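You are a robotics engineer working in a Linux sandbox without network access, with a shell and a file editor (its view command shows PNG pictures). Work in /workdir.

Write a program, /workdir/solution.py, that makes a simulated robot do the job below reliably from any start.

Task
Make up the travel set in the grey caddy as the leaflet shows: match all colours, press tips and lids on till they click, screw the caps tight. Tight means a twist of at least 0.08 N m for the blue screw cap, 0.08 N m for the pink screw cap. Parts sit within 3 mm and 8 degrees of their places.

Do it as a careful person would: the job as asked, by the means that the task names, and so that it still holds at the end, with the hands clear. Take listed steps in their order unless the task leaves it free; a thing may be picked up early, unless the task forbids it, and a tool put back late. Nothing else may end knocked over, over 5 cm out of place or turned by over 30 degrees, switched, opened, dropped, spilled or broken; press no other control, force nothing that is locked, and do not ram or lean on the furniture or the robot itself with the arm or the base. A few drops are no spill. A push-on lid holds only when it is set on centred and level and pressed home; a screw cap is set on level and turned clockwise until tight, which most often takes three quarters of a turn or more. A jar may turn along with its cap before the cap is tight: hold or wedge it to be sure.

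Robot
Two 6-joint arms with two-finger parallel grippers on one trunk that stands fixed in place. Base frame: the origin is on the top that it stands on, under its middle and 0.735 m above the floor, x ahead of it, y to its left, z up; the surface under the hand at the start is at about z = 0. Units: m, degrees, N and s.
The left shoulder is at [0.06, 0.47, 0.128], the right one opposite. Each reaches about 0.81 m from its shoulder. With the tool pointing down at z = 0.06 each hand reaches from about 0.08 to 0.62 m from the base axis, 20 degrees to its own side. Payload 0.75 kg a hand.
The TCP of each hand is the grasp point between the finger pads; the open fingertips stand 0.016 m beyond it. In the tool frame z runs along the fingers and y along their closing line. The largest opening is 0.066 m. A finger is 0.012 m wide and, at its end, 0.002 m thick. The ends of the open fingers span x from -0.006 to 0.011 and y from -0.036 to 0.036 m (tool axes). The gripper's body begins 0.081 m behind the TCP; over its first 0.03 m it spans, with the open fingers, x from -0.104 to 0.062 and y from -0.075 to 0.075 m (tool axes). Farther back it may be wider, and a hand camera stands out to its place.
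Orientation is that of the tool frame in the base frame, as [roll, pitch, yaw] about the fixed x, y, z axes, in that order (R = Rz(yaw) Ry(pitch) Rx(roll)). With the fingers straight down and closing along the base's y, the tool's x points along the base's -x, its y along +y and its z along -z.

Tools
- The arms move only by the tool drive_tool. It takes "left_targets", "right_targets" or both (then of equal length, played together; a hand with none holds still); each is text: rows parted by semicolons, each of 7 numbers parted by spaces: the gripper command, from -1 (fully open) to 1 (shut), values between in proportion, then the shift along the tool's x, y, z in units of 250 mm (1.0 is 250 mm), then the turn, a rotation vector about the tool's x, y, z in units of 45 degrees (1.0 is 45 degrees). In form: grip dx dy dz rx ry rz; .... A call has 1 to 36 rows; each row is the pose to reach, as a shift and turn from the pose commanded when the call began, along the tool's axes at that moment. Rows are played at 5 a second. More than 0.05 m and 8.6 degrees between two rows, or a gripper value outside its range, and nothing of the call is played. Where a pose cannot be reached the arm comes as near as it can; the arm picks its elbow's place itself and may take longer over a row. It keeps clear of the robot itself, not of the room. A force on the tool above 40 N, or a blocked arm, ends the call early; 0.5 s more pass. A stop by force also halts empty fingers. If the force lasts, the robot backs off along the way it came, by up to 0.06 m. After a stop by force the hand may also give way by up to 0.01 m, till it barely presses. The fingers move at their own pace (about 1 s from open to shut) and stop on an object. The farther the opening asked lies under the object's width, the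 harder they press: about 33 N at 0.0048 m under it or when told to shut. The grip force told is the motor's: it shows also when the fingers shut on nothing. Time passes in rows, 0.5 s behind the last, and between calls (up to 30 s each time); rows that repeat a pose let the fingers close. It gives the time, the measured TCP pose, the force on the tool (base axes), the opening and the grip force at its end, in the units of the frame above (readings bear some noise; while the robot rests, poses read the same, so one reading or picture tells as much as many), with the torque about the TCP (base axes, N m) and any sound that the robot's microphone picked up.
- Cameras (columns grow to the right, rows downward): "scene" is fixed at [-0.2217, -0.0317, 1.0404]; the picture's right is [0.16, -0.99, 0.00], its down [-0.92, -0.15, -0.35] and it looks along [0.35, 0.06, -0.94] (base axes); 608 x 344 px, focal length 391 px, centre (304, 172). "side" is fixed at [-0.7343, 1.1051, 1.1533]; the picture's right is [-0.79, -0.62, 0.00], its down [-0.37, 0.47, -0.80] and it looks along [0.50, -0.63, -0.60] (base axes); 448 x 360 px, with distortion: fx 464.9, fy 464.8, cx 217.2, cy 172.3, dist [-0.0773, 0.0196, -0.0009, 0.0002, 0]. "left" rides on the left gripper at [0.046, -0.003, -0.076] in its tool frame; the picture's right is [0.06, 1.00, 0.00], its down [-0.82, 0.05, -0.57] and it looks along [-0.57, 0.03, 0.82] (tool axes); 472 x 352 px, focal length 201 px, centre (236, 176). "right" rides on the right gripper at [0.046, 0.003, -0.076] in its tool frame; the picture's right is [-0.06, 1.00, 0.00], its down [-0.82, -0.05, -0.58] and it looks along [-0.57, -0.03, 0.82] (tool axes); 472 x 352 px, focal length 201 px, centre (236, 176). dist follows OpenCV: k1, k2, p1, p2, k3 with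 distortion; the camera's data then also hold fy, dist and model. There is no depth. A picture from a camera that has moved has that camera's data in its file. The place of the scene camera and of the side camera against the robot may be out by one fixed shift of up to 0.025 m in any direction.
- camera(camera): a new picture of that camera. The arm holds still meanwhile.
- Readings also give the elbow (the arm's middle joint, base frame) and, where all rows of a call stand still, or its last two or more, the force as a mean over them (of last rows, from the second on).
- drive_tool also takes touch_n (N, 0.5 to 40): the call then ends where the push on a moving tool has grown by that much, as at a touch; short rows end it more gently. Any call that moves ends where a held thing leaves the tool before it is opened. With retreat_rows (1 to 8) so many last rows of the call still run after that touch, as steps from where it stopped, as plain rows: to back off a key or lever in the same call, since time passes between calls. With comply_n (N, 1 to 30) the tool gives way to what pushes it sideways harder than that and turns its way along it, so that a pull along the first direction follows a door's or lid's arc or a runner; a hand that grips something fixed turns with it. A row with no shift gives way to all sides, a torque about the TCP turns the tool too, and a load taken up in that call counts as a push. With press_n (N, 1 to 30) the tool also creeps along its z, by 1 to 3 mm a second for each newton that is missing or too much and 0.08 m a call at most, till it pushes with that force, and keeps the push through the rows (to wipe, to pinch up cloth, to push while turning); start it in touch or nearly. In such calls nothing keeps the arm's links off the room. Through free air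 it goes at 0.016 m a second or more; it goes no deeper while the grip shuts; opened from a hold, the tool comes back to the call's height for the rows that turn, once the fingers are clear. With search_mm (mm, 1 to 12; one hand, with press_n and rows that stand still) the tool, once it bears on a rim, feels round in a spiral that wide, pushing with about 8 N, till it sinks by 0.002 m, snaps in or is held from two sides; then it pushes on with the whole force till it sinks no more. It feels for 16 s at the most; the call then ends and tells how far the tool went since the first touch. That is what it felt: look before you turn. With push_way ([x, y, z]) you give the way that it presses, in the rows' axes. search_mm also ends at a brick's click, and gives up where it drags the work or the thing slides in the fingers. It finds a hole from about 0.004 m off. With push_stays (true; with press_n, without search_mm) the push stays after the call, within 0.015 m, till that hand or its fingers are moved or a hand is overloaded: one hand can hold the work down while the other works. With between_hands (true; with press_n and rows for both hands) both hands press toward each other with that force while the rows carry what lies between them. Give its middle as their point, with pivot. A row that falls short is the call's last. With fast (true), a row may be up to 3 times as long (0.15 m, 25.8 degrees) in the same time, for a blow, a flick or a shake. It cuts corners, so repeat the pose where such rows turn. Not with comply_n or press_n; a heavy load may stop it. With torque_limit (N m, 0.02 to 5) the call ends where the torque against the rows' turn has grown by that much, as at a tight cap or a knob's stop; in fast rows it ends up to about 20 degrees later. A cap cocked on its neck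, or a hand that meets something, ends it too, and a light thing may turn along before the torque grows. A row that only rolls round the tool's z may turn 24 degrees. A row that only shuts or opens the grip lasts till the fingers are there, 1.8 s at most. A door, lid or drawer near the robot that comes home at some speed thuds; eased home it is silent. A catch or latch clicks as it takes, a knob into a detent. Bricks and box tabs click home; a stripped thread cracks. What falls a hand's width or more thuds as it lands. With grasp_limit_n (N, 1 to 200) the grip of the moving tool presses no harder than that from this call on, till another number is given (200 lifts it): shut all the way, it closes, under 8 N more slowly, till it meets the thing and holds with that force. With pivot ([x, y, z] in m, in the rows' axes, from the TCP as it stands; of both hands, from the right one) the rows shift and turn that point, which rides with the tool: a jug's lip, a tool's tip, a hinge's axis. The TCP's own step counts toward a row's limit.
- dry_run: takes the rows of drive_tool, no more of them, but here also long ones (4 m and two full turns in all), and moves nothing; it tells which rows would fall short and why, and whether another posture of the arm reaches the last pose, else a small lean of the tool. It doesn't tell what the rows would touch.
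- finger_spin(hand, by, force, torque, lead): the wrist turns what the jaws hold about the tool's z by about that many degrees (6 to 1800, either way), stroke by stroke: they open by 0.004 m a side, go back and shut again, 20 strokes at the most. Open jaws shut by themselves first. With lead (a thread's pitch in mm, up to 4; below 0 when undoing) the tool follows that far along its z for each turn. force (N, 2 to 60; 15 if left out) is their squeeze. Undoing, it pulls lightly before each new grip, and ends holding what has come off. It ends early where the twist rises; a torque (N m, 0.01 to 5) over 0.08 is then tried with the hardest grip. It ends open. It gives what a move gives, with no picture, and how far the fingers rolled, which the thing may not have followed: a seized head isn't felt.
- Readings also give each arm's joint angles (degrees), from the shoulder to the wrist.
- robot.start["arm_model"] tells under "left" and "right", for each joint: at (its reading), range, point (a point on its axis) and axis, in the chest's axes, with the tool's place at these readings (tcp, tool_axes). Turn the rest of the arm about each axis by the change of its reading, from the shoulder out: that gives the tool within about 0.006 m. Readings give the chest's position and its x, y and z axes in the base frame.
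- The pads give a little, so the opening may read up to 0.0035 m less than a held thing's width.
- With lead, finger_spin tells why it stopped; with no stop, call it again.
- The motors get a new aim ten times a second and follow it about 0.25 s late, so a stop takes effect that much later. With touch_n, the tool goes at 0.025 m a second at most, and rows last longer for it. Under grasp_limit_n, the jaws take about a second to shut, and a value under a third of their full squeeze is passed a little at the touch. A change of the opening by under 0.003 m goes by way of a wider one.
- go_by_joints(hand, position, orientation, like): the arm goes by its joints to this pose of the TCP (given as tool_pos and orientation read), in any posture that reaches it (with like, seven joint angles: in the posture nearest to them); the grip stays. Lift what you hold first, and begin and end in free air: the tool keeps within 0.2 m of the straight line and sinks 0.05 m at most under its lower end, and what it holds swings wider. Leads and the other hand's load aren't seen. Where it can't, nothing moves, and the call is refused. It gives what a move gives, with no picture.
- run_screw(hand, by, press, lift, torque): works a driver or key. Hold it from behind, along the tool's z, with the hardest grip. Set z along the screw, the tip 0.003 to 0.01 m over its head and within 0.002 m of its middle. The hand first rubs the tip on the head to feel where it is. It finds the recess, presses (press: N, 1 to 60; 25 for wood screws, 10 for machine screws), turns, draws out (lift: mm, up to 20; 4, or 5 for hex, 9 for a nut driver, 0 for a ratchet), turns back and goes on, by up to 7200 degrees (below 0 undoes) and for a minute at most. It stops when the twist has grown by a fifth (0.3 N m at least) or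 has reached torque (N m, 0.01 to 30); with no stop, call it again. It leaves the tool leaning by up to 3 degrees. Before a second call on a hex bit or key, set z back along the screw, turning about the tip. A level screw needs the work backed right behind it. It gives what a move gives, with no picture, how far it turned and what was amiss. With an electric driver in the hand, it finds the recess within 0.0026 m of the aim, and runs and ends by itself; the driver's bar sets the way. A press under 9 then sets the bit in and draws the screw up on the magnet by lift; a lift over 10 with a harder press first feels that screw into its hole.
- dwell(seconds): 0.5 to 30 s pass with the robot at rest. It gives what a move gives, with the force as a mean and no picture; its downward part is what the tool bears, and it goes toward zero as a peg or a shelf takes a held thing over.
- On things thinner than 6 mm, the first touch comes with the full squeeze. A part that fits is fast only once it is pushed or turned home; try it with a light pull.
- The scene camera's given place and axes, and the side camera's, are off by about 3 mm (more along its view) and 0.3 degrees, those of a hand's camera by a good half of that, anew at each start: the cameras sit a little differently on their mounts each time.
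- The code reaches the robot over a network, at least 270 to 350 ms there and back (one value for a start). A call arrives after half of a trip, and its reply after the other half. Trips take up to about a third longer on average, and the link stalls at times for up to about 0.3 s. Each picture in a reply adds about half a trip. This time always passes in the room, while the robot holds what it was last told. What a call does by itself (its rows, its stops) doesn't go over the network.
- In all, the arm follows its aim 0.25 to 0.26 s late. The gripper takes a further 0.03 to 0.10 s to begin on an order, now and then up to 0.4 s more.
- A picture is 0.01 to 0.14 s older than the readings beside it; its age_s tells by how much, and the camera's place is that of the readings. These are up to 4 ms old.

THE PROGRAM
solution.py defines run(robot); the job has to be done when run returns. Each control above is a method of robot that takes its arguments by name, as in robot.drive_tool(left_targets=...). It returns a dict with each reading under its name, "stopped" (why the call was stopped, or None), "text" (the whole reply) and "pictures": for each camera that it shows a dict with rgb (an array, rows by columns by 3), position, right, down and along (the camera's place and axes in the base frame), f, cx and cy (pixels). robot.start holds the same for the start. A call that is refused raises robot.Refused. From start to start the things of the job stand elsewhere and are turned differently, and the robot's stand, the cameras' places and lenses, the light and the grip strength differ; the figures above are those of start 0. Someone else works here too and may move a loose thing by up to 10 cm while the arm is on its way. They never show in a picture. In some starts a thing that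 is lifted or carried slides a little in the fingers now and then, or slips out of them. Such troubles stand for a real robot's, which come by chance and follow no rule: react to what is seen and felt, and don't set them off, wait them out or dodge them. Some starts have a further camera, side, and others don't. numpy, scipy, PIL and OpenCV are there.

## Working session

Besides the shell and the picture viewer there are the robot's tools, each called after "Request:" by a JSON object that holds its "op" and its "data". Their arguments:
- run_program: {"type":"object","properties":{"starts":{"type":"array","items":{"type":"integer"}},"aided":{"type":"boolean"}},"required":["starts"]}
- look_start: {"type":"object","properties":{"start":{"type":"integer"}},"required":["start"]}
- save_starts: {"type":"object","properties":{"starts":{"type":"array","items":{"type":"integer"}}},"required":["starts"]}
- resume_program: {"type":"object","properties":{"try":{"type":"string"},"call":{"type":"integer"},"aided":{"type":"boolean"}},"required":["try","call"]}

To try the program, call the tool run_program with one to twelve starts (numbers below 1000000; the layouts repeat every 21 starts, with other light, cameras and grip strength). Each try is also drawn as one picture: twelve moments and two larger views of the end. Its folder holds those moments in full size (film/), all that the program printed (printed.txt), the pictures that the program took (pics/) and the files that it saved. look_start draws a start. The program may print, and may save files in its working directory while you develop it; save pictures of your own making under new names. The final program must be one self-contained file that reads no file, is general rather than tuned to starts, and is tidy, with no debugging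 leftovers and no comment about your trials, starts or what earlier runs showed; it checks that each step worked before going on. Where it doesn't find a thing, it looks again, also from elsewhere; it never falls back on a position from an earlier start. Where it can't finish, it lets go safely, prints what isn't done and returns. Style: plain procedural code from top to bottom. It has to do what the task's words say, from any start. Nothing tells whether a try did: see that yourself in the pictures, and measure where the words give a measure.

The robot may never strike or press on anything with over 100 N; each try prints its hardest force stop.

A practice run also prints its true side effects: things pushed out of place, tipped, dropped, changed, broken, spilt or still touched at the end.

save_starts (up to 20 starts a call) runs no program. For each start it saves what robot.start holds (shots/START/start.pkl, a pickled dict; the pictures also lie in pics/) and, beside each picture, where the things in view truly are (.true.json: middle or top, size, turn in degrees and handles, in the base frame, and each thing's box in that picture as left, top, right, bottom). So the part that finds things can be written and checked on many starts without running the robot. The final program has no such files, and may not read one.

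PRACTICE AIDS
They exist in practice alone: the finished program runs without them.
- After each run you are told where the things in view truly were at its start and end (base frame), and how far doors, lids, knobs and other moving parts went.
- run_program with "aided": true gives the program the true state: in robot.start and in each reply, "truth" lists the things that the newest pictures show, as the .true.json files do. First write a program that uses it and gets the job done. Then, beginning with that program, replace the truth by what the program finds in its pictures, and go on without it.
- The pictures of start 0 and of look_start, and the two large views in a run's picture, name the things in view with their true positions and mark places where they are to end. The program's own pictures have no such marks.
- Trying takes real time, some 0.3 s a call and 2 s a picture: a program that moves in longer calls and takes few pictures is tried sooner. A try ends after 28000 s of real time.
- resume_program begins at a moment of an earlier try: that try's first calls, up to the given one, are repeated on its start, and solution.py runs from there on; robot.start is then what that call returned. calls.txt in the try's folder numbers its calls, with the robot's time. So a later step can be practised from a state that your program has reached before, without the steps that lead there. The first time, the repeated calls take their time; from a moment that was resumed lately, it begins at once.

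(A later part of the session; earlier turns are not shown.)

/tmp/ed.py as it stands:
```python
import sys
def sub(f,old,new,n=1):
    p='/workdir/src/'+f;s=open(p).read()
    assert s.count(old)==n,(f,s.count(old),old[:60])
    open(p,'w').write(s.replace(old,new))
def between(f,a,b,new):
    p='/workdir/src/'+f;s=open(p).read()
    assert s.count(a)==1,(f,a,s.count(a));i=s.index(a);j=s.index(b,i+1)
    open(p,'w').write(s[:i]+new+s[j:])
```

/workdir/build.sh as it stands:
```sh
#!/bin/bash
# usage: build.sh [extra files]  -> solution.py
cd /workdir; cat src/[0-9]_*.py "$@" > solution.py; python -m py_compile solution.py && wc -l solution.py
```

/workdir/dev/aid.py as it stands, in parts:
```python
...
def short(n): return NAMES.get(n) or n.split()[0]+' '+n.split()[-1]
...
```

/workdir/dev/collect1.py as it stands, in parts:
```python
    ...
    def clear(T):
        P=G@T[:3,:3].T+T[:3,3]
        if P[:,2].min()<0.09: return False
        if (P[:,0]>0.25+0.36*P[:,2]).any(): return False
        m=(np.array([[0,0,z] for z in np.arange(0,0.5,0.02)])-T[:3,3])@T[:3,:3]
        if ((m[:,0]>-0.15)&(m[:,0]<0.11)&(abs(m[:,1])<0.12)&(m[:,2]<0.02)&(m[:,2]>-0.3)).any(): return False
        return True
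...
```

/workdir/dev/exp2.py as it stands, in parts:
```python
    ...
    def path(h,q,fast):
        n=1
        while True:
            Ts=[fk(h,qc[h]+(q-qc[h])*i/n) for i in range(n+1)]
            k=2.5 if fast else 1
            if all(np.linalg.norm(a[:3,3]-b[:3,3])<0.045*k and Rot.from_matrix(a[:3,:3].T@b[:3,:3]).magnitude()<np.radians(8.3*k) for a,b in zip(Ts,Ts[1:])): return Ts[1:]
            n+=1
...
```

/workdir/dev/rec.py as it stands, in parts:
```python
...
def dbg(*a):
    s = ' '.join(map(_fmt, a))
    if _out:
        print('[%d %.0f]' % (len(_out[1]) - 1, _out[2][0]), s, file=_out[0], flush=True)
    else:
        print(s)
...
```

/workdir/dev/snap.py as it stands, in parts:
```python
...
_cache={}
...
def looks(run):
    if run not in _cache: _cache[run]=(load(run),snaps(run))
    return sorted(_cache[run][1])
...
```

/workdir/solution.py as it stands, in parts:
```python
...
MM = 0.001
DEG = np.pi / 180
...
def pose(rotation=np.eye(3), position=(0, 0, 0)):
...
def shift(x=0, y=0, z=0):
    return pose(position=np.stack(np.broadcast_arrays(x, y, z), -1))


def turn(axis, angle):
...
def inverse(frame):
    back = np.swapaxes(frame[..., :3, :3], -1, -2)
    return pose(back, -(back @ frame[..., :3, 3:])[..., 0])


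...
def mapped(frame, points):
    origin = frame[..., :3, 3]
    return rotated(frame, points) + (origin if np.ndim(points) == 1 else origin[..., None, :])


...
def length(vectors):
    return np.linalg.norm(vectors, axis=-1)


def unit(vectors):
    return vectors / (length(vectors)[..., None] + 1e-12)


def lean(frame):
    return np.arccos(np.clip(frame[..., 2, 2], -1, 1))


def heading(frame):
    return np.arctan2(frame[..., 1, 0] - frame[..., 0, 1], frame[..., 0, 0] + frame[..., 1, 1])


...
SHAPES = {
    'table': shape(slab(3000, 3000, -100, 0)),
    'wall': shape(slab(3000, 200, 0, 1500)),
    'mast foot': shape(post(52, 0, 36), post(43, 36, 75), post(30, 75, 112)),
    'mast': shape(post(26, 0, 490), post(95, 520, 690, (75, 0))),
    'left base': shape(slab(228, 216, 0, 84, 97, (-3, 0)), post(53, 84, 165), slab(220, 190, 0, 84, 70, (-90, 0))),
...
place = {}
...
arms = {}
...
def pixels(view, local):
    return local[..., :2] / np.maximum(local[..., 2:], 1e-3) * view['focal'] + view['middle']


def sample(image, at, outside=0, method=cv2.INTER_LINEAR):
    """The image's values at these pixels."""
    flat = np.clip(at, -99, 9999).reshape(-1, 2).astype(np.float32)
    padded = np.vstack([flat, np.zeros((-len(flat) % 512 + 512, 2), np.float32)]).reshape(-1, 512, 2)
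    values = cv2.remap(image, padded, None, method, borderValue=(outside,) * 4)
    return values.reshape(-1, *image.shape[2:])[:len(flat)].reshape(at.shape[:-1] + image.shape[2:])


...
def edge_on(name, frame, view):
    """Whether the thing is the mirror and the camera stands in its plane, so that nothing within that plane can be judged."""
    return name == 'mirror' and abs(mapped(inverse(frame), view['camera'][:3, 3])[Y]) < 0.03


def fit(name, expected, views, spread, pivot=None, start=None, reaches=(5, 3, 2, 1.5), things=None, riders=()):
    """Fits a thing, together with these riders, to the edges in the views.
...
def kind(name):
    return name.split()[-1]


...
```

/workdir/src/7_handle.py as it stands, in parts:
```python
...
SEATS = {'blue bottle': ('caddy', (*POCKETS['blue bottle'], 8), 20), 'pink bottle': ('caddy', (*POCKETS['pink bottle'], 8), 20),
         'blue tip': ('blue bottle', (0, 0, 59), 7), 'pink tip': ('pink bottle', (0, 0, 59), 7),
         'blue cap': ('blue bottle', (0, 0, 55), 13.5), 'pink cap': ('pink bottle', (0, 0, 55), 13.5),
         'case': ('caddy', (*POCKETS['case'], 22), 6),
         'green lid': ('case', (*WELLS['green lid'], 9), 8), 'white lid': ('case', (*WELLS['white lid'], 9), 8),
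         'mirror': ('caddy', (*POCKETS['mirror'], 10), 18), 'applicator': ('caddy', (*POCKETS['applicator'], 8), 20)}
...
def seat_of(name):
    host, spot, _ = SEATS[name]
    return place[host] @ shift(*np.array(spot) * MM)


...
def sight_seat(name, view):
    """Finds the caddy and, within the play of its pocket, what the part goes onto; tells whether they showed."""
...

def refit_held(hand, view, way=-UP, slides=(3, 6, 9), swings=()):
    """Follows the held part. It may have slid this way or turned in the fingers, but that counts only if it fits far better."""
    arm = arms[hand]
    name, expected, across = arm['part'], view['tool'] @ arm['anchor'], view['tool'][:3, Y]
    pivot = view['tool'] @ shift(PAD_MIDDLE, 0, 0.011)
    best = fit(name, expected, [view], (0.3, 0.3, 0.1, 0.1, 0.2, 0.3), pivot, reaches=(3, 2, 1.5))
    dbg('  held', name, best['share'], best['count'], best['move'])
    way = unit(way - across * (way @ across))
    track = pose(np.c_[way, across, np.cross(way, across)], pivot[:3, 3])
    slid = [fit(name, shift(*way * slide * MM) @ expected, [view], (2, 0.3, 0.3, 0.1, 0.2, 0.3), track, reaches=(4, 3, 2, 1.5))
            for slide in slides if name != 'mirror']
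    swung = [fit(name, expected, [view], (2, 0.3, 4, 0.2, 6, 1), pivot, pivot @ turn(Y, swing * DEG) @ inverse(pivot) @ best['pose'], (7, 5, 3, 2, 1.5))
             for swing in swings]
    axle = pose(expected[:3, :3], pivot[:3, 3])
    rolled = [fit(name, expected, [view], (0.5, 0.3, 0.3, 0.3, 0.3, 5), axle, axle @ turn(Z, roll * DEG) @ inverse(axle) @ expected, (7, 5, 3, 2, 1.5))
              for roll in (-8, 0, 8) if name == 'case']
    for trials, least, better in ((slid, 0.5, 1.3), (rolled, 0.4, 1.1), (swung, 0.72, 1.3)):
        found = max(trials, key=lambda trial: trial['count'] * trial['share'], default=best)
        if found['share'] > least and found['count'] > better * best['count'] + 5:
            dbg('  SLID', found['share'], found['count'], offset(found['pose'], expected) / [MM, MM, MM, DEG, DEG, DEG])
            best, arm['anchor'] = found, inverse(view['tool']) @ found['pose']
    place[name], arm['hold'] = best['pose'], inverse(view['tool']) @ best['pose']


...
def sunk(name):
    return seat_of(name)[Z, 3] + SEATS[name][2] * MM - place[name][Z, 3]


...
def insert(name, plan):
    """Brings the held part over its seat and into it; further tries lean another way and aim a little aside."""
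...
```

View /workdir/v/a.png

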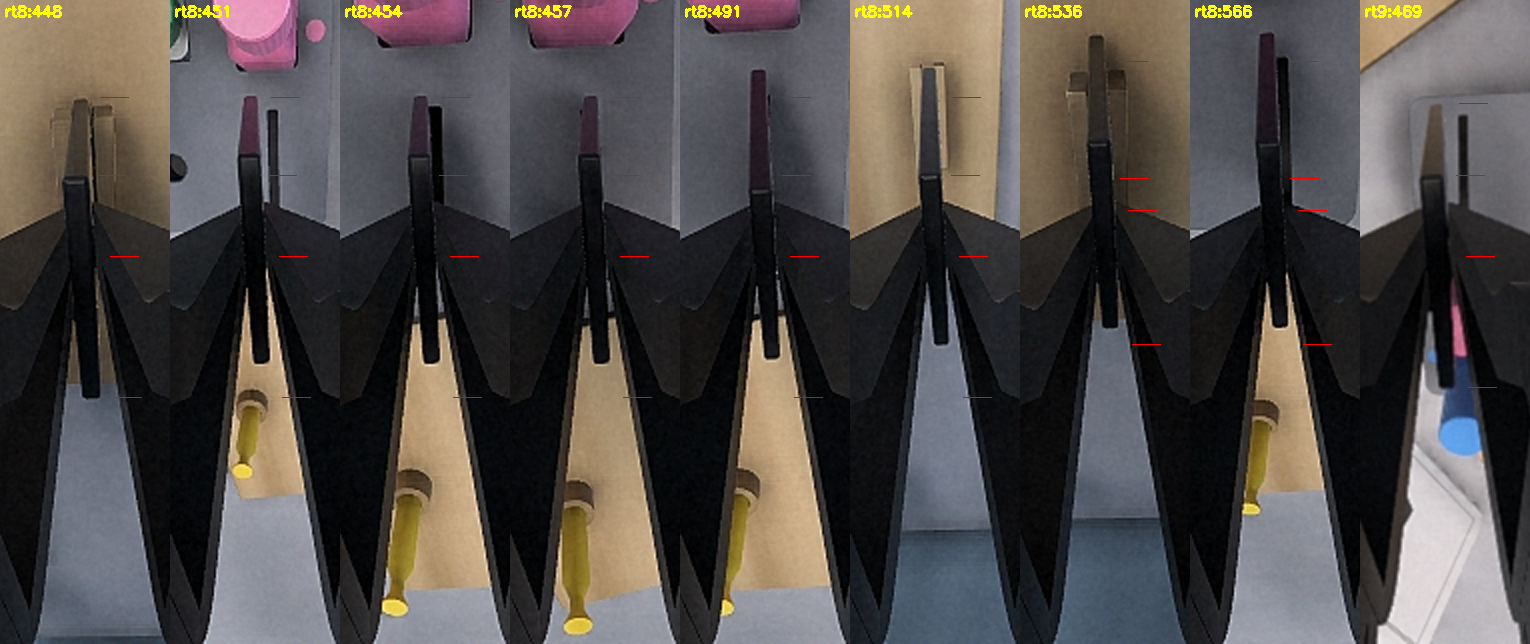

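```bash
cd /workdir && export OMP_NUM_THREADS=1 && python - <<'E'
import sys;sys.path.insert(0,'/tmp')
from ed import *
sub('7_handle.py','''def refit_held(hand, view,''','''def mirror_by_corners(view, expected, track):
    """Edge-on, the held mirror is a strip with a step in tone at each corner; these tell how it sits within its plane."""
    def corners(frames):
        local = mapped(inverse(view['camera']) @ frames, np.array([(-24, 0, 0), (24, 0, 0), (24, 0, 58), (-24, 0, 58)]) * MM)
        at = pixels(view, local)
        picks = np.stack([at[..., 1].argmin(-1), length(local).argmin(-1), at[..., 1].argmax(-1)], -1)
        return np.take_along_axis(at, picks[..., None], -2)

    rows = np.arange(len(view['rgb']))
    line = np.c_[np.interp(rows, *corners(expected).T[::-1]), rows]
    tones = np.log(sum(sample(view['rgb'], line + [k, 0]) for k in (-1, 0, 1)) / 3 + 25)
    drops = length(cv2.Sobel(tones, -1, 0, 1, ksize=1))
    steps = np.clip((drops - 0.1) / 0.25, 0, 1) * (drops >= np.roll(drops, 1)) * (drops > np.roll(drops, -1))
    nearby = (steps * np.exp(-((rows[:, None] - rows) / 2.2) ** 2)).max(1)
    moves = np.mgrid[-4:22:0.75, -8:8.1:0.8, -24:24.1:1.2].reshape(3, -1)
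    frames = track @ shift(moves[0] * MM, 0, moves[1] * MM) @ turn(Y, moves[2] * DEG) @ inverse(track) @ expected
    ends = corners(frames)[..., 1]
    crossed = (np.interp(ends[:, 1:] - 3, rows, np.cumsum(steps)) - np.interp(ends[:, :2] + 3, rows, np.cumsum(steps))).clip(0).sum(1)
    merit = np.interp(ends, rows, nearby).sum(1) - 0.5 * crossed - np.log1p((moves.T / [3, 1.2, 2.5]) ** 2).sum(1) * 0.17
    dbg('  corners', moves[:, merit.argmax()], merit.max(), np.interp(ends[merit.argmax()], rows, nearby), crossed[merit.argmax()])
    return frames[merit.argmax()]


def refit_held(hand, view,''')
between('7_handle.py',"    best = fit(name, expected, [view], (0.3, 0.3, 0.1, 0.1, 0.2, 0.3), pivot, reaches","    swung = [fit(",'''    way = unit(way - across * (way @ across))
    track = pose(np.c_[way, across, np.cross(way, across)], pivot[:3, 3])
    if edge_on(name, expected, view):
        expected, slides, swings = mirror_by_corners(view, expected, track), (), ()
        arm['anchor'] = inverse(view['tool']) @ expected
    best = fit(name, expected, [view], (0.3, 0.3, 0.1, 0.1, 0.2, 0.3), pivot, reaches=(3, 2, 1.5))
    dbg('  held', name, best['share'], best['count'], best['move'])
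    slid = [fit(name, shift(*way * slide * MM) @ expected, [view], (2, 0.3, 0.3, 0.1, 0.2, 0.3), track, reaches=(4, 3, 2, 1.5))
            for slide in slides]
''')
E
./build.sh dev/rec.py dev/aid.py; cat > t78.py <<'E'
import sys,glob;sys.path.insert(0,'dev')
from snap import *
import solution as S,snap
np.set_printoptions(precision=1,suppress=True)
note=[]
S.dbg=lambda *a:note.append(a) if 'corners' in a[0] else 0
for run in sys.argv[1:]:
    L=looks(run);log=snap._cache[run][0];prev=None
    for c in L[14:]:
        sn=snap._cache[run][1][c];h=log[c][1]['camera'];n=sn[2][h]['part']
        if n!='mirror': prev=None;continue
        v=at(S,run,c);now={short(t['name']):t for t in log[c][2].get('truth') or []}
        if prev is not None: S.arms[h]['anchor']=prev
        b0=S.mapped(S.arms[h]['hold'],S.SHAPES[n]['centre'])*1000
        note.clear();S.refit_held(h,v);prev=S.arms[h]['anchor']
        if n not in now or not note: continue
        t=now[n];cad=v['truth']['caddy'];d=np.r_[S.place['caddy'][:2,3]-cad['centre'][:2],0]
        p=S.mapped(S.inverse(v['tool']),np.array(t['centre'])+d)*1000
        b=S.mapped(S.arms[h]['hold'],S.SHAPES[n]['centre'])*1000
        print(run[2:3]+run[9:],c,'true',p[::2],'old',b0[::2],'new',b[::2],'tilt %s/%.0f'%(t.get('tilt',0),S.lean(S.place[n])/S.DEG),note[0][1],'%.1f'%note[0][2],note[0][3],'%.1f'%note[0][4])
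E
python t78.py 022_start8 022_start9 022_start1 022_start11 022_start12 022_start13 021_start2 021_start4 021_start5 021_start6 021_start7 021_start10
```

```text
2316 solution.py
28 448 true [ 3.8 10.3] old [ 3.8 10.7] new [ 3.  11.2] tilt 0/0 [0.5 0.8 0. ] -0.4 [0.8 1.  0.9] 6.1
28 451 true [ 2.4 21.3] old [ 3.7 10.7] new [ 3.5 21. ] tilt 11/11 [ 9.5 -2.4 -1.2] -1.8 [0.9 0.9 1. ] 7.8
28 454 true [ 3.4 21.6] old [ 3.7 10.7] new [ 2.  25.8] tilt 11/13 [5.  0.8 1.2] -1.1 [1.  1.  0.6] 6.8
28 457 true [ 3.8 21. ] old [ 3.7 10.7] new [-1.7 43. ] tilt 12/15 [17.8  0.8  2.4] 0.1 [1.  1.  0.5] 3.0
28 469 true [ 4.2 21.1] old [ 3.8 10.7] new [ 6.8 49.6] tilt 15/34 [ 7.2  0.8 19.2] -0.4 [0.8 0.9 1. ] 4.0
28 480 true [ 2.5 20.1] old [ 3.8 10.7] new [-2.6 56.5] tilt 21/30 [ 8.   5.6 -3.6] -1.2 [1.  1.  0.3] 4.6
28 491 true [ 5.1 20.7] old [ 3.7 10.7] new [-1.1 53.4] tilt 22/31 [-3.2  0.   1.2] -0.1 [0.9 1.  0.4] 4.3
28 502 true [ 2.5 19.6] old [ 3.8 10.7] new [-1.8 53. ] tilt 23/32 [-0.2  0.8  0. ] 0.7 [0.9 0.9 0.2] 2.5
28 514 true [ 3.9 26.2] old [ 3.7 10.7] new [-2.4 68.5] tilt 9/19 [15.5  0.8  0. ] 0.7 [1.  0.8 0.4] 1.8
28 536 true [12.  23.8] old [ 5.8 25.3] new [12.  23.7] tilt 1/0 [-0.2 -6.4  0. ] 0.1 [1.  0.9 0.9] 4.2
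28 539 true [13.1 23.9] old [ 5.8 25.3] new [12. 25.] tilt 13/13 [1.2 0.  0. ] -2.4 [0.8 0.9 1. ] 10.1
28 542 true [12.8 23.3] old [ 5.8 25.3] new [12.3 23.8] tilt 13/14 [-1.   0.   1.2] -0.5 [0.9 1.  1. ] 6.8
28 555 true [13.1 24. ] old [ 5.8 25.3] new [12.  24.5] tilt 13/13 [ 0.5  0.  -1.2] -1.2 [0.8 0.9 0.9] 7.6
28 566 true [12.9 23.4] old [ 5.8 25.3] new [12.3 24. ] tilt 13/14 [-0.2  0.   1.2] -1.9 [0.9 1.  0.9] 9.1
29 466 true [ 2.5 11.2] old [ 3. 12.] new [ 3.  11.7] tilt 0/0 [-0.2  0.   0. ] 0.5 [0.9 0.9 1. ] 4.6
29 469 true [ 3.  11.5] old [ 3. 12.] new [ 2.9 12.2] tilt 13/13 [0.5 0.  0. ] 0.3 [0.9 0.9 1. ] 5.0
29 472 true [ 2.5 11.4] old [ 3. 12.] new [ 3. 12.] tilt 13/13 [-0.2  0.   0. ] 0.1 [0.9 0.9 0.9] 5.4
21 505 true [ 3.6 14.3] old [ 3.1 14.9] new [ 4.  13.9] tilt 0/1 [-1.  -0.8  1.2] -0.6 [0.2 1.  1. ] 5.1
21 508 true [ 3.4 14.3] old [ 3.1 14.9] new [ 5. 13.] tilt 13/15 [-1.  -0.8  1.2] -2.1 [0.1 1.  0.9] 8.1
21 511 true [ 3.3 14.7] old [ 3.1 14.9] new [ 3.  14.8] tilt 13/13 [ 2.   1.6 -2.4] 0.4 [0.9 1.  1. ] 4.3
211 485 true [ 2.9 13.2] old [ 2.  13.5] new [ 2.1 14. ] tilt 0/1 [0.5 0.  1.2] 1.5 [0.9 0.9 0.8] 2.3
211 488 true [ 3.  14.2] old [ 2.  13.5] new [ 1.9 14.5] tilt 13/13 [ 0.5  0.  -1.2] 2.5 [0.9 1.  0.9] 0.7
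211 491 true [ 3.4 13.4] old [ 2.  13.5] new [ 2.  14.3] tilt 13/14 [-0.2  0.   1.2] 2.2 [0.9 1.  0.9] 1.2
212 493 true [0.8 9.7] old [ 1.1 10.4] new [ 1.1 10.9] tilt 1/0 [0.5 0.  0. ] 0.3 [0.9 0.9 1. ] 5.0
212 496 true [ 0.1 10.3] old [ 1.1 10.4] new [ 1.  11.3] tilt 13/13 [0.5 0.  0. ] -0.3 [0.2 0.9 0.9] 4.6
212 499 true [ 1.9 10.3] old [ 1.1 10.4] new [ 1.  11.1] tilt 13/13 [-0.2  0.   0. ] 1.1 [0.9 0.9 0.9] 3.3
213 812 true [ 2.2 11. ] old [ 1.7 11.4] new [ 1.7 11.2] tilt 0/0 [-0.2  0.   0. ] 0.8 [0.7 0.9 0.9] 3.4
213 815 true [ 2.1 12.1] old [ 1.7 11.4] new [ 1.6 11.7] tilt 14/14 [0.5 0.  0. ] 2.0 [0.9 0.9 1. ] 1.6
213 818 true [ 1.4 11.8] old [ 1.7 11.4] new [ 1.6 11.4] tilt 13/13 [-0.2  0.   0. ] 1.1 [0.9 0.9 1. ] 3.4
12 460 true [ 3.2 13.2] old [ 2.4 13.7] new [ 3.2 14.2] tilt 0/0 [ 0.5 -0.8  0. ] 1.7 [0.6 1.  0.9] 1.5
12 463 true [ 4.  13.7] old [ 2.4 13.7] new [ 3.3 13.9] tilt 14/15 [-0.2  0.   1.2] 1.7 [0.4 0.9 0.9] 1.0
12 466 true [ 3.3 12.8] old [ 2.4 13.7] new [ 3.3 13.7] tilt 13/13 [-0.2  0.  -1.2] 2.2 [0.8 1.  1. ] 1.2
14 460 true [ 4.4 12. ] old [ 3.8 12. ] new [ 3.8 11.8] tilt 0/0 [-0.2  0.   0. ] -2.1 [0.3 0.9 0.9] 8.5
14 463 true [ 4.7 12.1] old [ 3.8 12. ] new [ 3.7 12.2] tilt 13/13 [0.5 0.  0. ] -1.1 [0.9 1.  0.9] 7.8
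14 466 true [ 3.5 11.5] old [ 3.8 12. ] new [ 3.7 12. ] tilt 13/13 [-0.2  0.   0. ] 0.1 [0.9 0.9 1. ] 5.4
15 638 true [ 2.  14.3] old [ 2.9 14.4] new [ 2.9 14.9] tilt 0/0 [0.5 0.  0. ] 1.5 [0.6 0.9 0.9] 1.6
15 641 true [ 2.5 14.4] old [ 2.9 14.4] new [ 2.8 15.4] tilt 13/13 [0.5 0.  0. ] 2.2 [0.9 0.9 1. ] 1.1
15 644 true [ 2.9 14.6] old [ 2.9 14.4] new [ 2.9 15.1] tilt 13/13 [-0.2  0.   0. ] 2.2 [0.9 0.9 0.9] 0.9
16 527 true [ 3.7 13.3] old [ 2.4 13.5] new [ 2.4 13.3] tilt 0/0 [-0.2  0.   0. ] 1.7 [0.3 0.9 0.8] 0.8
16 530 true [ 3.2 14.3] old [ 2.4 13.5] new [ 2.3 13.8] tilt 13/13 [0.5 0.  0. ] 2.3 [0.9 0.7 1. ] 0.6
16 533 true [ 3.3 13.3] old [ 2.4 13.5] new [ 2.2 14.3] tilt 13/13 [0.5 0.  0. ] 2.3 [0.9 0.8 0.9] 0.6
17 489 true [ 2.8 12. ] old [ 2.  14.4] new [ 2.  14.1] tilt 1/0 [-0.2  0.   0. ] -0.5 [0.3 0.8 1. ] 5.1
17 492 true [ 2.8 13. ] old [ 2.  14.4] new [ 2.1 13.9] tilt 13/13 [-0.2  0.   0. ] -0.1 [0.4 0.8 0.9] 4.5
17 495 true [ 2.2 13.2] old [ 2.  14.4] new [ 2.1 13.7] tilt 13/13 [-0.2  0.   0. ] 0.6 [0.9 0.8 0.9] 4.0
17 506 true [ 3.3 12.6] old [ 2.  14.4] new [ 2.  14.1] tilt 13/13 [0.5 0.  0. ] -0.3 [0.7 0.8 1. ] 5.6
110 638 true [ 3.2 11.5] old [ 2.5 11.8] new [-1.4 31.1] tilt 0/2 [19.2  4.   2.4] -4.7 [0.5 1.  0.7] 11.3
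110 641 true [ 2.7 12.6] old [ 2.5 11.8] new [-1.1 29.3] tilt 13/15 [-1.8  0.   0. ] -2.5 [1.  0.9 0.3] 9.1
110 644 true [ 3.4 12. ] old [ 2.5 11.8] new [-2.2 38.8] tilt 13/17 [9.5 0.  2.4] -2.0 [0.5 1.  0.9] 7.7
```

```bash
cd /workdir && export OMP_NUM_THREADS=1 && cat > t79.py <<'E'
import sys;sys.path.insert(0,'dev')
from snap import *
import solution as S
from solution import *
S.dbg=lambda *a:0
ims=[]
for a in sys.argv[1:]:
    run,c=a.split(':');v=at(S,run,int(c));f=place['mirror']
    local=mapped(inverse(v['camera'])@f,np.array([(-24,0,0),(24,0,0),(24,0,58),(-24,0,58)])*MM);p=pixels(v,local);p=p[[p[:,1].argmin(),length(local).argmin(),p[:,1].argmax()]]
    rows=np.arange(352);line=np.c_[np.interp(rows,p[:,1],p[:,0]),rows]
    t=sum(sample(v['rgb'],line+[k,0]) for k in(-1,0,1))/3
    im=np.full((200,750,3),255,np.uint8)
    for ch,col in enumerate(((0,0,255),(0,160,0),(255,0,0))): cv2.polylines(im,[np.c_[(rows-40)*2.8,199-t[:,ch]].astype(np.int32)],False,col,1)
    for r in p[:,1]: cv2.line(im,(int((r-40)*2.8),0),(int((r-40)*2.8),199),(150,150,150),1)
    cv2.putText(im,a,(4,16),0,0.5,(0,0,0),1);ims.append(im)
cv2.imwrite('v/a.png',np.vstack([np.hstack(ims[i:i+2]) for i in range(0,len(ims),2)]))
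E
python t79.py 021_start10:638 021_start10:641 022_start8:448 022_start8:457 022_start1:505 022_start1:508 021_start4:460 021_start6:527
```

```text
(no output)
```

View /workdir/v/a.png

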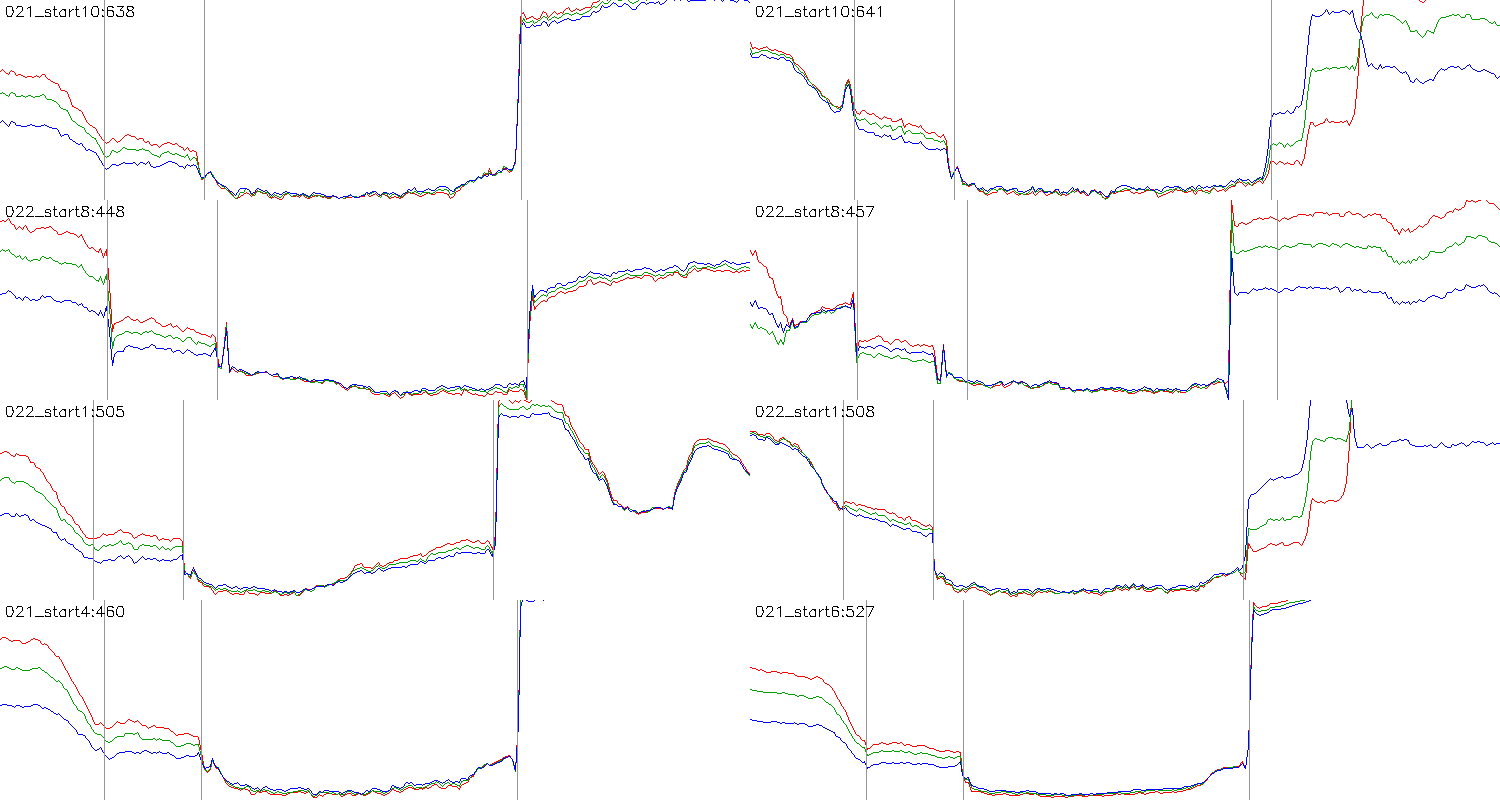

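```bash
cd /workdir && export OMP_NUM_THREADS=1 && python - <<'E'
import sys;sys.path.insert(0,'/tmp')
from ed import *
between('7_handle.py',"    tones = np.log(sum(sample(view['rgb'], line + [k, 0])","    nearby = ",'''    tones = sum(sample(view['rgb'], line + [k, 0]) for k in (-1, 0, 1)) / 3
    drops = length(np.roll(tones, 1, 0) + np.roll(tones, 2, 0) - np.roll(tones, -1, 0) - np.roll(tones, -2, 0)) / 2
    steps = np.clip((drops - 16) / 16, 0, 1) * (drops >= np.roll(drops, 1)) * (drops > np.roll(drops, -1))
''')
sub('7_handle.py',"ends[:, 1:] - 3, rows, np.cumsum(steps)) - np.interp(ends[:, :2] + 3,","ends[:, 1:] - 5, rows, np.cumsum(steps)) - np.interp(ends[:, :2] + 6,")
sub('7_handle.py',"np.mgrid[-4:22:0.75, -8:8.1:0.8, -24:24.1:1.2]","np.mgrid[-3.75:22:0.75, -8:8.1:0.8, -24:24.1:1.2]")
E
./build.sh dev/rec.py dev/aid.py; python t78.py 022_start8 022_start9 022_start1 022_start11 022_start12 022_start13 021_start2 021_start4 021_start5 021_start6 021_start7 021_start10 019_start0 019_start3
```

```text
2316 solution.py
28 448 true [ 3.8 10.3] old [ 3.8 10.7] new [ 3.7 10. ] tilt 0/0 [-0.8  0.   0. ] 2.7 [0.9 0.9 0.9] 0.0
28 451 true [ 2.4 21.3] old [ 3.7 10.7] new [ 3.2 21.4] tilt 11/11 [11.2 -1.6 -1.2] 2.1 [0.8 1.  1. ] 0.0
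28 454 true [ 3.4 21.6] old [ 3.7 10.7] new [ 3.2 21.4] tilt 11/11 [0. 0. 0.] 2.5 [0.8 0.8 1. ] 0.1
28 457 true [ 3.8 21. ] old [ 3.7 10.7] new [ 3.2 21.4] tilt 12/12 [0. 0. 0.] 2.8 [0.8 1.  1. ] 0.0
28 469 true [ 4.2 21.1] old [ 3.8 10.7] new [ 2.9 21.9] tilt 15/15 [0.8 0.8 3.6] 2.6 [0.9 0.9 1. ] 0.0
28 480 true [ 2.5 20.1] old [ 3.8 10.7] new [ 4.3 21.7] tilt 21/22 [0.  0.  7.2] 2.5 [1. 1. 1.] 0.2
28 491 true [ 5.1 20.7] old [ 3.7 10.7] new [ 4.6 21. ] tilt 22/23 [-0.8  0.   1.2] 2.6 [0.9 0.8 0.9] 0.0
28 502 true [ 2.5 19.6] old [ 3.8 10.7] new [ 4.6 21. ] tilt 23/24 [0. 0. 0.] 2.7 [0.9 0.8 0.9] 0.0
28 514 true [ 3.9 26.2] old [ 3.7 10.7] new [ 5.3 25.5] tilt 9/10 [ 4.5 -0.8 -1.2] 2.4 [0.8 1.  0.9] 0.0
28 536 true [12.  23.8] old [ 5.8 25.3] new [11.4 24.9] tilt 1/0 [ 0.8 -5.6  0. ] 2.0 [0.7 0.9 1. ] 0.0
28 539 true [13.1 23.9] old [ 5.8 25.3] new [12.2 22.6] tilt 13/13 [-2.2 -0.8  0. ] 2.5 [1.  0.7 0.9] 0.0
28 542 true [12.8 23.3] old [ 5.8 25.3] new [12.2 24.9] tilt 13/13 [2.2 0.  0. ] 2.6 [0.9 0.9 0.9] 0.0
28 555 true [13.1 24. ] old [ 5.8 25.3] new [11.7 25.4] tilt 13/14 [0.8 0.8 1.2] 2.5 [0.9 0.8 1. ] 0.0
28 566 true [12.9 23.4] old [ 5.8 25.3] new [12.5 24.7] tilt 13/14 [-0.8 -0.8  0. ] 2.5 [0.7 0.9 0.9] 0.0
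29 466 true [ 2.5 11.2] old [ 3. 12.] new [ 3. 12.] tilt 0/0 [0. 0. 0.] 2.2 [0.4 0.9 0.9] 0.0
29 469 true [ 3.  11.5] old [ 3. 12.] new [ 3. 12.] tilt 13/13 [0. 0. 0.] 2.8 [0.9 0.9 0.9] 0.0
29 472 true [ 2.5 11.4] old [ 3. 12.] new [ 2.8 12.7] tilt 13/13 [0.8 0.  0. ] 2.8 [0.9 1.  0.9] 0.0
21 505 true [ 3.6 14.3] old [ 3.1 14.9] new [ 3.1 14.9] tilt 0/1 [0. 0. 0.] 1.8 [0.  0.9 0.9] 0.0
21 508 true [ 3.4 14.3] old [ 3.1 14.9] new [ 5.4 12.2] tilt 13/15 [-3.  -1.6  2.4] 2.1 [0.6 0.9 0.9] 0.0
21 511 true [ 3.3 14.7] old [ 3.1 14.9] new [ 3.4 14.2] tilt 13/13 [ 2.2  1.6 -2.4] 2.3 [0.8 0.9 1. ] 0.0
211 485 true [ 2.9 13.2] old [ 2.  13.5] new [ 2.8 13.5] tilt 0/0 [ 0.  -0.8  0. ] 2.5 [0.7 1.  0.9] 0.0
211 488 true [ 3.  14.2] old [ 2.  13.5] new [ 2.7 14.3] tilt 13/13 [0.8 0.  0. ] 2.7 [0.8 1.  0.9] 0.0
211 491 true [ 3.4 13.4] old [ 2.  13.5] new [ 2.7 14.3] tilt 13/13 [0. 0. 0.] 2.9 [1.  1.  0.9] 0.0
212 493 true [0.8 9.7] old [ 1.1 10.4] new [ 1.1 11.1] tilt 1/0 [0.8 0.  0. ] 2.7 [0.9 0.9 0.9] 0.0
212 496 true [ 0.1 10.3] old [ 1.1 10.4] new [4.3 8. ] tilt 13/15 [-3.8 -2.4  2.4] 1.9 [0.6 1.  0.9] 0.1
212 499 true [ 1.9 10.3] old [ 1.1 10.4] new [ 1.4 10.5] tilt 13/13 [ 3.   2.4 -2.4] 2.2 [1.  0.8 1. ] 0.0
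213 812 true [ 2.2 11. ] old [ 1.7 11.4] new [ 3.3 10. ] tilt 0/1 [-1.5 -1.6  1.2] 1.8 [0.6 0.5 0.9] 0.0
213 815 true [ 2.1 12.1] old [ 1.7 11.4] new [ 3.3 10. ] tilt 14/15 [0. 0. 0.] 2.9 [1.  1.  0.9] 0.0
213 818 true [ 1.4 11.8] old [ 1.7 11.4] new [ 1.3 11.9] tilt 13/13 [ 2.2  1.6 -1.2] 2.4 [1.  0.8 1. ] 0.0
12 460 true [ 3.2 13.2] old [ 2.4 13.7] new [ 3.2 13.7] tilt 0/0 [ 0.  -0.8  0. ] 2.4 [0.6 0.9 1. ] 0.0
12 463 true [ 4.  13.7] old [ 2.4 13.7] new [ 3.2 13.7] tilt 14/13 [0. 0. 0.] 2.7 [0.9 0.9 1. ] 0.0
12 466 true [ 3.3 12.8] old [ 2.4 13.7] new [ 3.2 13.7] tilt 13/13 [0. 0. 0.] 2.7 [0.9 0.9 1. ] 0.0
14 460 true [ 4.4 12. ] old [ 3.8 12. ] new [ 3.8 12. ] tilt 0/0 [0. 0. 0.] 2.0 [0. 1. 1.] 0.0
14 463 true [ 4.7 12.1] old [ 3.8 12. ] new [ 3.8 12. ] tilt 13/13 [0. 0. 0.] 2.8 [0.9 1.  1. ] 0.0
14 466 true [ 3.5 11.5] old [ 3.8 12. ] new [ 3.8 12. ] tilt 13/13 [0. 0. 0.] 2.9 [0.9 1.  1. ] 0.0
15 638 true [ 2.  14.3] old [ 2.9 14.4] new [ 4.6 13.6] tilt 0/1 [-0.8 -1.6  1.2] 2.4 [0.9 0.8 0.9] 0.0
15 641 true [ 2.5 14.4] old [ 2.9 14.4] new [ 3.5 14.9] tilt 13/14 [1.5 0.8 0. ] 2.6 [1.  0.7 1. ] 0.0
15 644 true [ 2.9 14.6] old [ 2.9 14.4] new [ 2.4 16.2] tilt 13/13 [ 1.5  0.8 -1.2] 2.5 [1.  0.7 0.9] 0.0
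16 527 true [ 3.7 13.3] old [ 2.4 13.5] new [ 2.4 13.5] tilt 0/0 [0. 0. 0.] 1.9 [0.  1.  0.9] 0.0
16 530 true [ 3.2 14.3] old [ 2.4 13.5] new [ 2.3 14.3] tilt 13/13 [0.8 0.  0. ] 2.7 [0.9 0.8 0.9] 0.0
16 533 true [ 3.3 13.3] old [ 2.4 13.5] new [ 2.3 14.3] tilt 13/13 [0. 0. 0.] 2.7 [0.9 0.8 0.9] 0.0
17 489 true [ 2.8 12. ] old [ 2.  14.4] new [ 2.  13.6] tilt 1/1 [-0.8  0.  -1.2] 1.3 [0.  0.5 1. ] 0.1
17 492 true [ 2.8 13. ] old [ 2.  14.4] new [ 3.1 12.3] tilt 13/13 [-1.5 -0.8  1.2] 2.4 [0.6 0.9 0.9] 0.0
17 495 true [ 2.2 13.2] old [ 2.  14.4] new [ 3.1 12.3] tilt 13/13 [0. 0. 0.] 2.6 [0.8 0.9 0.9] 0.0
17 506 true [ 3.3 12.6] old [ 2.  14.4] new [ 3.1 12.3] tilt 13/13 [0. 0. 0.] 2.4 [0.8 0.9 0.6] 0.0
110 638 true [ 3.2 11.5] old [ 2.5 11.8] new [ 3.3 11.8] tilt 0/0 [ 0.  -0.8  0. ] 2.1 [0.4 0.9 1. ] 0.2
110 641 true [ 2.7 12.6] old [ 2.5 11.8] new [ 4.3 11.2] tilt 13/14 [-0.8 -0.8  1.2] 2.6 [0.9 0.9 0.9] 0.0
110 644 true [ 3.4 12. ] old [ 2.5 11.8] new [ 3.3 11.8] tilt 13/13 [ 0.8  0.8 -1.2] 2.7 [0.9 0.9 1. ] 0.0
90 453 true [ 1.8 13.8] old [ 1.4 15.2] new [ 2.2 14.5] tilt 0/0 [-0.8 -0.8  0. ] 2.8 [1.  1.  0.9] 0.0
90 455 true [ 2.6 14.3] old [ 1.2 15.2] new [ 2.3 13.8] tilt 14/14 [-0.8  0.   0. ] 2.9 [1.  1.  0.9] 0.0
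90 458 true [ 1.7 13.7] old [ 1.4 15.2] new [ 2.3 13.8] tilt 13/13 [0. 0. 0.] 2.7 [0.8 1.  0.9] 0.0
90 496 true [-1.3 31.6] old [ 3. 14.] new [ 3.7 11. ] tilt 0/1 [-3.  -0.8 -1.2] 2.0 [0.8 0.9 1. ] 1.2
90 498 true [-1.6 31.1] old [ 3.2 26.9] new [-1.1 31.9] tilt 11/11 [20.2  7.2  1.2] 1.2 [0.9 1.  1. ] 0.6
90 501 true [-1.8 30.7] old [ 3.2 27. ] new [-0.5 30.3] tilt 12/12 [-1.5 -0.8  0. ] 2.2 [0.9 0.9 1. ] 1.1
90 509 true [-1.  30.9] old [ 0.3 30.7] new [-0.5 31.1] tilt 10/10 [0.8 0.  0. ] 2.2 [0.9 0.8 1. ] 1.0
90 518 true [-1.  31.4] old [ 0.4 30.7] new [-0.1 31.1] tilt 21/20 [0.  0.  1.2] 1.1 [0. 1. 1.] 1.7
93 449 true [ 3.8 10.3] old [-2.2 16.9] new [-2.4 15.3] tilt 1/6 [-1.5  0.  -1.2] 1.8 [0.  1.  0.9] 0.0
93 451 true [ 3.  11.3] old [-2.2 16.9] new [-2.7 16.8] tilt 17/12 [1.5 0.  0. ] 1.8 [0.  0.8 1. ] 0.0
93 454 true [ 2.5 11.3] old [-2.  16.9] new [-2.9 16.7] tilt 16/11 [ 0.   0.  -1.2] 1.8 [0.  0.8 1. ] 0.1
93 465 true [ 4.6 11.9] old [-2.1 16.9] new [-2.7 16.8] tilt 18/12 [0.  0.  1.2] 1.8 [0.  0.9 1. ] 0.0
93 479 true [ 4.2 10.7] old [-2.2 16.9] new [-2.5 17. ] tilt 9/12 [0.  0.  2.4] 1.8 [0.  1.  0.9] 0.1
93 493 true [ 3.8 11.5] old [-2.2 16.9] new [-2.5 17. ] tilt 9/12 [0. 0. 0.] 1.9 [0.  1.  0.9] 0.0
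93 502 true [ 4.2 11.5] old [-2.2 16.9] new [-2.2 16.4] tilt 18/15 [-0.8  0.   1.2] 1.9 [0. 1. 1.] 0.0
93 515 true [ 3.2 11.2] old [-2.2 16.9] new [-1.4 15.6] tilt 3/3 [-0.8 -0.8  0. ] 1.8 [0.  0.9 0.9] 0.0
93 536 true [2.6 9.4] old [ 2.3 11.4] new [2.6 8.4] tilt 3/2 [-3.   0.  -4.8] 1.3 [0.3 0.8 1. ] 0.9
93 538 true [1.2 9.8] old [ 2.5 11.4] new [3.5 9. ] tilt 17/16 [ 0.8 -0.8  1.2] 1.5 [0.  1.  0.9] 0.5
93 541 true [2.  9.9] old [ 2.1 11.3] new [ 2.  10.7] tilt 16/15 [1.5 1.6 0. ] 2.6 [0.9 1.  0.9] 0.1
```

```bash
cd /workdir && export OMP_NUM_THREADS=1 && python - <<'E'
import sys;sys.path.insert(0,'/tmp')
from ed import *
sub('7_handle.py',"""    merit = np.interp(ends, rows, nearby).sum(1) - 0.5 * crossed - np.log1p((moves.T / [3, 1.2, 2.5]) ** 2).sum(1) * 0.17
""","""    oddness = np.log1p((moves.T / [3, 1.2, 2.5]) ** 2).sum(1)
    merit = np.interp(ends, rows, nearby).sum(1) - 0.5 * crossed - 0.17 * oddness + 0.45 * (oddness < 0.01)
""")
E
./build.sh dev/rec.py dev/aid.py; python t78.py 022_start8 022_start9 022_start1 022_start11 022_start12 022_start13 021_start2 021_start4 021_start5 021_start6 021_start7 021_start10 | grep -v "\[0. 0. 0.\]"
cat > t80.py <<'E'
import sys,glob;sys.path.insert(0,'dev')
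from snap import *
import solution as S,snap
from solution import *
S.dbg=lambda *a:0
# cap held near its neck: bottle in its seat against bottle hanging from the cap
for run in sys.argv[1:]:
    L=looks(run);log=snap._cache[run][0];out=[]
    for c in L[14:]:
        sn=snap._cache[run][1][c];h=log[c][1]['camera'];n=sn[2][h]['part']
        if not n or kind(n)!='cap': continue
        v=at(S,run,c)
        if length((place[n]-seat_of(n))[:2,3])>0.01 or not -0.016<sunk(n)<0: continue
        refit_held(h,v);sight_seat(n,v);host=SEATS[n][0]
        hang=place[n]@shift(z=-60.3*MM);hang=hang@turn(Z,heading(inverse(hang)@place[host]))
        a=fit(host,place[host],[v],(0.4,0.4,0.2,1,1,1),reaches=(4,3,2,1.5));b=fit(host,hang,[v],(0.4,0.4,0.7,1.5,1.5,1.5),pose(position=place[n][:3,3]),reaches=(4,3,2,1.5))
        out.append('%d(%.0f): %.2f/%.0f vs %.2f/%.0f'%(c,sunk(n)/MM,a['share'],a['count'],b['share'],b['count']))
    print(run,'; '.join(out))
E
python t80.py 022_start13 022_start8 022_start9 022_start1 022_start11 022_start12 021_start2 021_start4 021_start5 021_start6 021_start7 021_start10
```

```text
2317 solution.py
28 451 true [ 2.4 21.3] old [ 3.7 10.7] new [ 2.4 22. ] tilt 11/11 [11.2 -0.8 -1.2] 2.1 [0.9 0.8 0.9] 0.0
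28 469 true [ 4.2 21.1] old [ 3.8 10.7] new [ 3.2 21.2] tilt 15/15 [-0.8  0.   3.6] 2.7 [1.  1.  0.9] 0.0
28 480 true [ 2.5 20.1] old [ 3.8 10.7] new [ 4.4 21.8] tilt 21/22 [0.8 0.  7.2] 2.4 [0.9 0.9 1. ] 0.1
28 502 true [ 2.5 19.6] old [ 3.8 10.7] new [ 4.7 21. ] tilt 23/24 [-0.8  0.   1.2] 2.6 [1.  0.7 0.9] 0.0
28 514 true [ 3.9 26.2] old [ 3.7 10.7] new [ 4.6 27. ] tilt 9/10 [ 6.   0.  -1.2] 2.5 [1.  0.9 0.9] 0.0
28 536 true [12.  23.8] old [ 5.8 25.3] new [11.4 24.9] tilt 1/0 [ 0.8 -5.6  0. ] 2.0 [0.7 0.9 1. ] 0.0
28 555 true [13.1 24. ] old [ 5.8 25.3] new [11.7 25.4] tilt 13/14 [0.8 0.  1.2] 2.6 [0.9 0.8 1. ] 0.0
211 485 true [ 2.9 13.2] old [ 2.  13.5] new [ 2.8 13.5] tilt 0/0 [ 0.  -0.8  0. ] 2.5 [0.7 1.  0.9] 0.0
212 496 true [ 0.1 10.3] old [ 1.1 10.4] new [3.9 8.7] tilt 13/15 [-2.2 -2.4  2.4] 2.0 [0.6 1.  0.9] 0.1
12 460 true [ 3.2 13.2] old [ 2.4 13.7] new [ 3.2 13.7] tilt 0/0 [ 0.  -0.8  0. ] 2.4 [0.6 0.9 1. ] 0.0
15 638 true [ 2.  14.3] old [ 2.9 14.4] new [ 4.6 13.6] tilt 0/1 [-0.8 -1.6  1.2] 2.4 [0.9 0.8 0.9] 0.0
15 644 true [ 2.9 14.6] old [ 2.9 14.4] new [ 2.4 16.2] tilt 13/13 [ 3.   1.6 -1.2] 2.3 [1.  0.8 0.9] 0.0
17 492 true [ 2.8 13. ] old [ 2.  14.4] new [ 3.3 12.4] tilt 13/13 [-2.2 -0.8  0. ] 2.3 [0.5 0.9 1. ] 0.1
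110 638 true [ 3.2 11.5] old [ 2.5 11.8] new [ 3.3 11.8] tilt 0/0 [ 0.  -0.8  0. ] 2.1 [0.4 0.9 1. ] 0.2
022_start13 196(-5): 0.82/21 vs 0.50/13; 205(-7): 0.81/24 vs 0.49/14; 292(-6): 1.00/25 vs 0.51/15; 306(-10): 0.51/13 vs 0.96/41; 312(-10): 0.39/11 vs 0.98/56; 317(-10): 0.50/13 vs 1.00/49; 323(-10): 0.31/11 vs 1.00/57; 328(-5): 0.57/15 vs 1.00/31
022_start8 198(-8): 0.87/48 vs 0.53/30; 284(-5): 1.00/15 vs 0.95/15
022_start9 186(-6): 0.00/0 vs 0.50/6; 197(-6): 1.00/3 vs 0.50/6; 283(-5): 1.00/6 vs 0.44/6; 294(-7): 0.84/7 vs 0.40/6
022_start1 202(-5): 1.00/25 vs 0.51/14; 213(-9): 0.90/25 vs 0.41/13; 301(-6): 0.83/23 vs 0.65/26
022_start11 198(-6): 0.92/31 vs 0.44/15; 210(-8): 0.84/30 vs 0.66/23; 299(-2): 0.93/26 vs 0.60/21; 312(-3): 0.93/26 vs 0.49/14
022_start12 202(-5): 0.75/30 vs 0.53/22; 288(-5): 0.94/24 vs 0.62/16
021_start2 192(-5): 0.94/25 vs 0.46/12; 275(-5): 0.94/30 vs 0.49/18
021_start4 195(-6): 1.00/29 vs 0.50/17; 287(-5): 0.88/33 vs 0.53/24
021_start5 186(-15): 0.79/31 vs 0.40/29; 191(-15): 0.83/34 vs 0.31/22; 197(-14): 0.77/31 vs 0.43/29; 204(-15): 0.74/32 vs 0.16/11; 211(-14): 0.79/32 vs 0.49/33; 218(-15): 0.81/35 vs 0.18/12; 256(-14): 0.44/13 vs 0.04/2; 262(-13): 0.61/23 vs 0.08/3; 269(-13): 0.50/17 vs 0.04/2; 276(-14): 0.40/16 vs 0.08/3; 283(-13): 0.68/25 vs 0.04/2; 290(-12): 0.55/20 vs 0.08/3; 328(-6): 0.88/23 vs 0.76/23; 448(-4): 0.81/44 vs 0.57/30
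021_start6 212(-5): 1.00/25 vs 0.55/15; 308(-7): 0.89/12 vs 0.78/11; 319(-6): 1.00/11 vs 0.72/15
021_start7 203(-6): 1.00/5 vs 0.92/5; 316(-6): 0.79/52 vs 0.48/27
021_start10 243(-6): 0.91/48 vs 0.45/24; 256(-6): 0.94/49 vs 0.51/27; 348(-7): 0.88/55 vs 0.48/26
```

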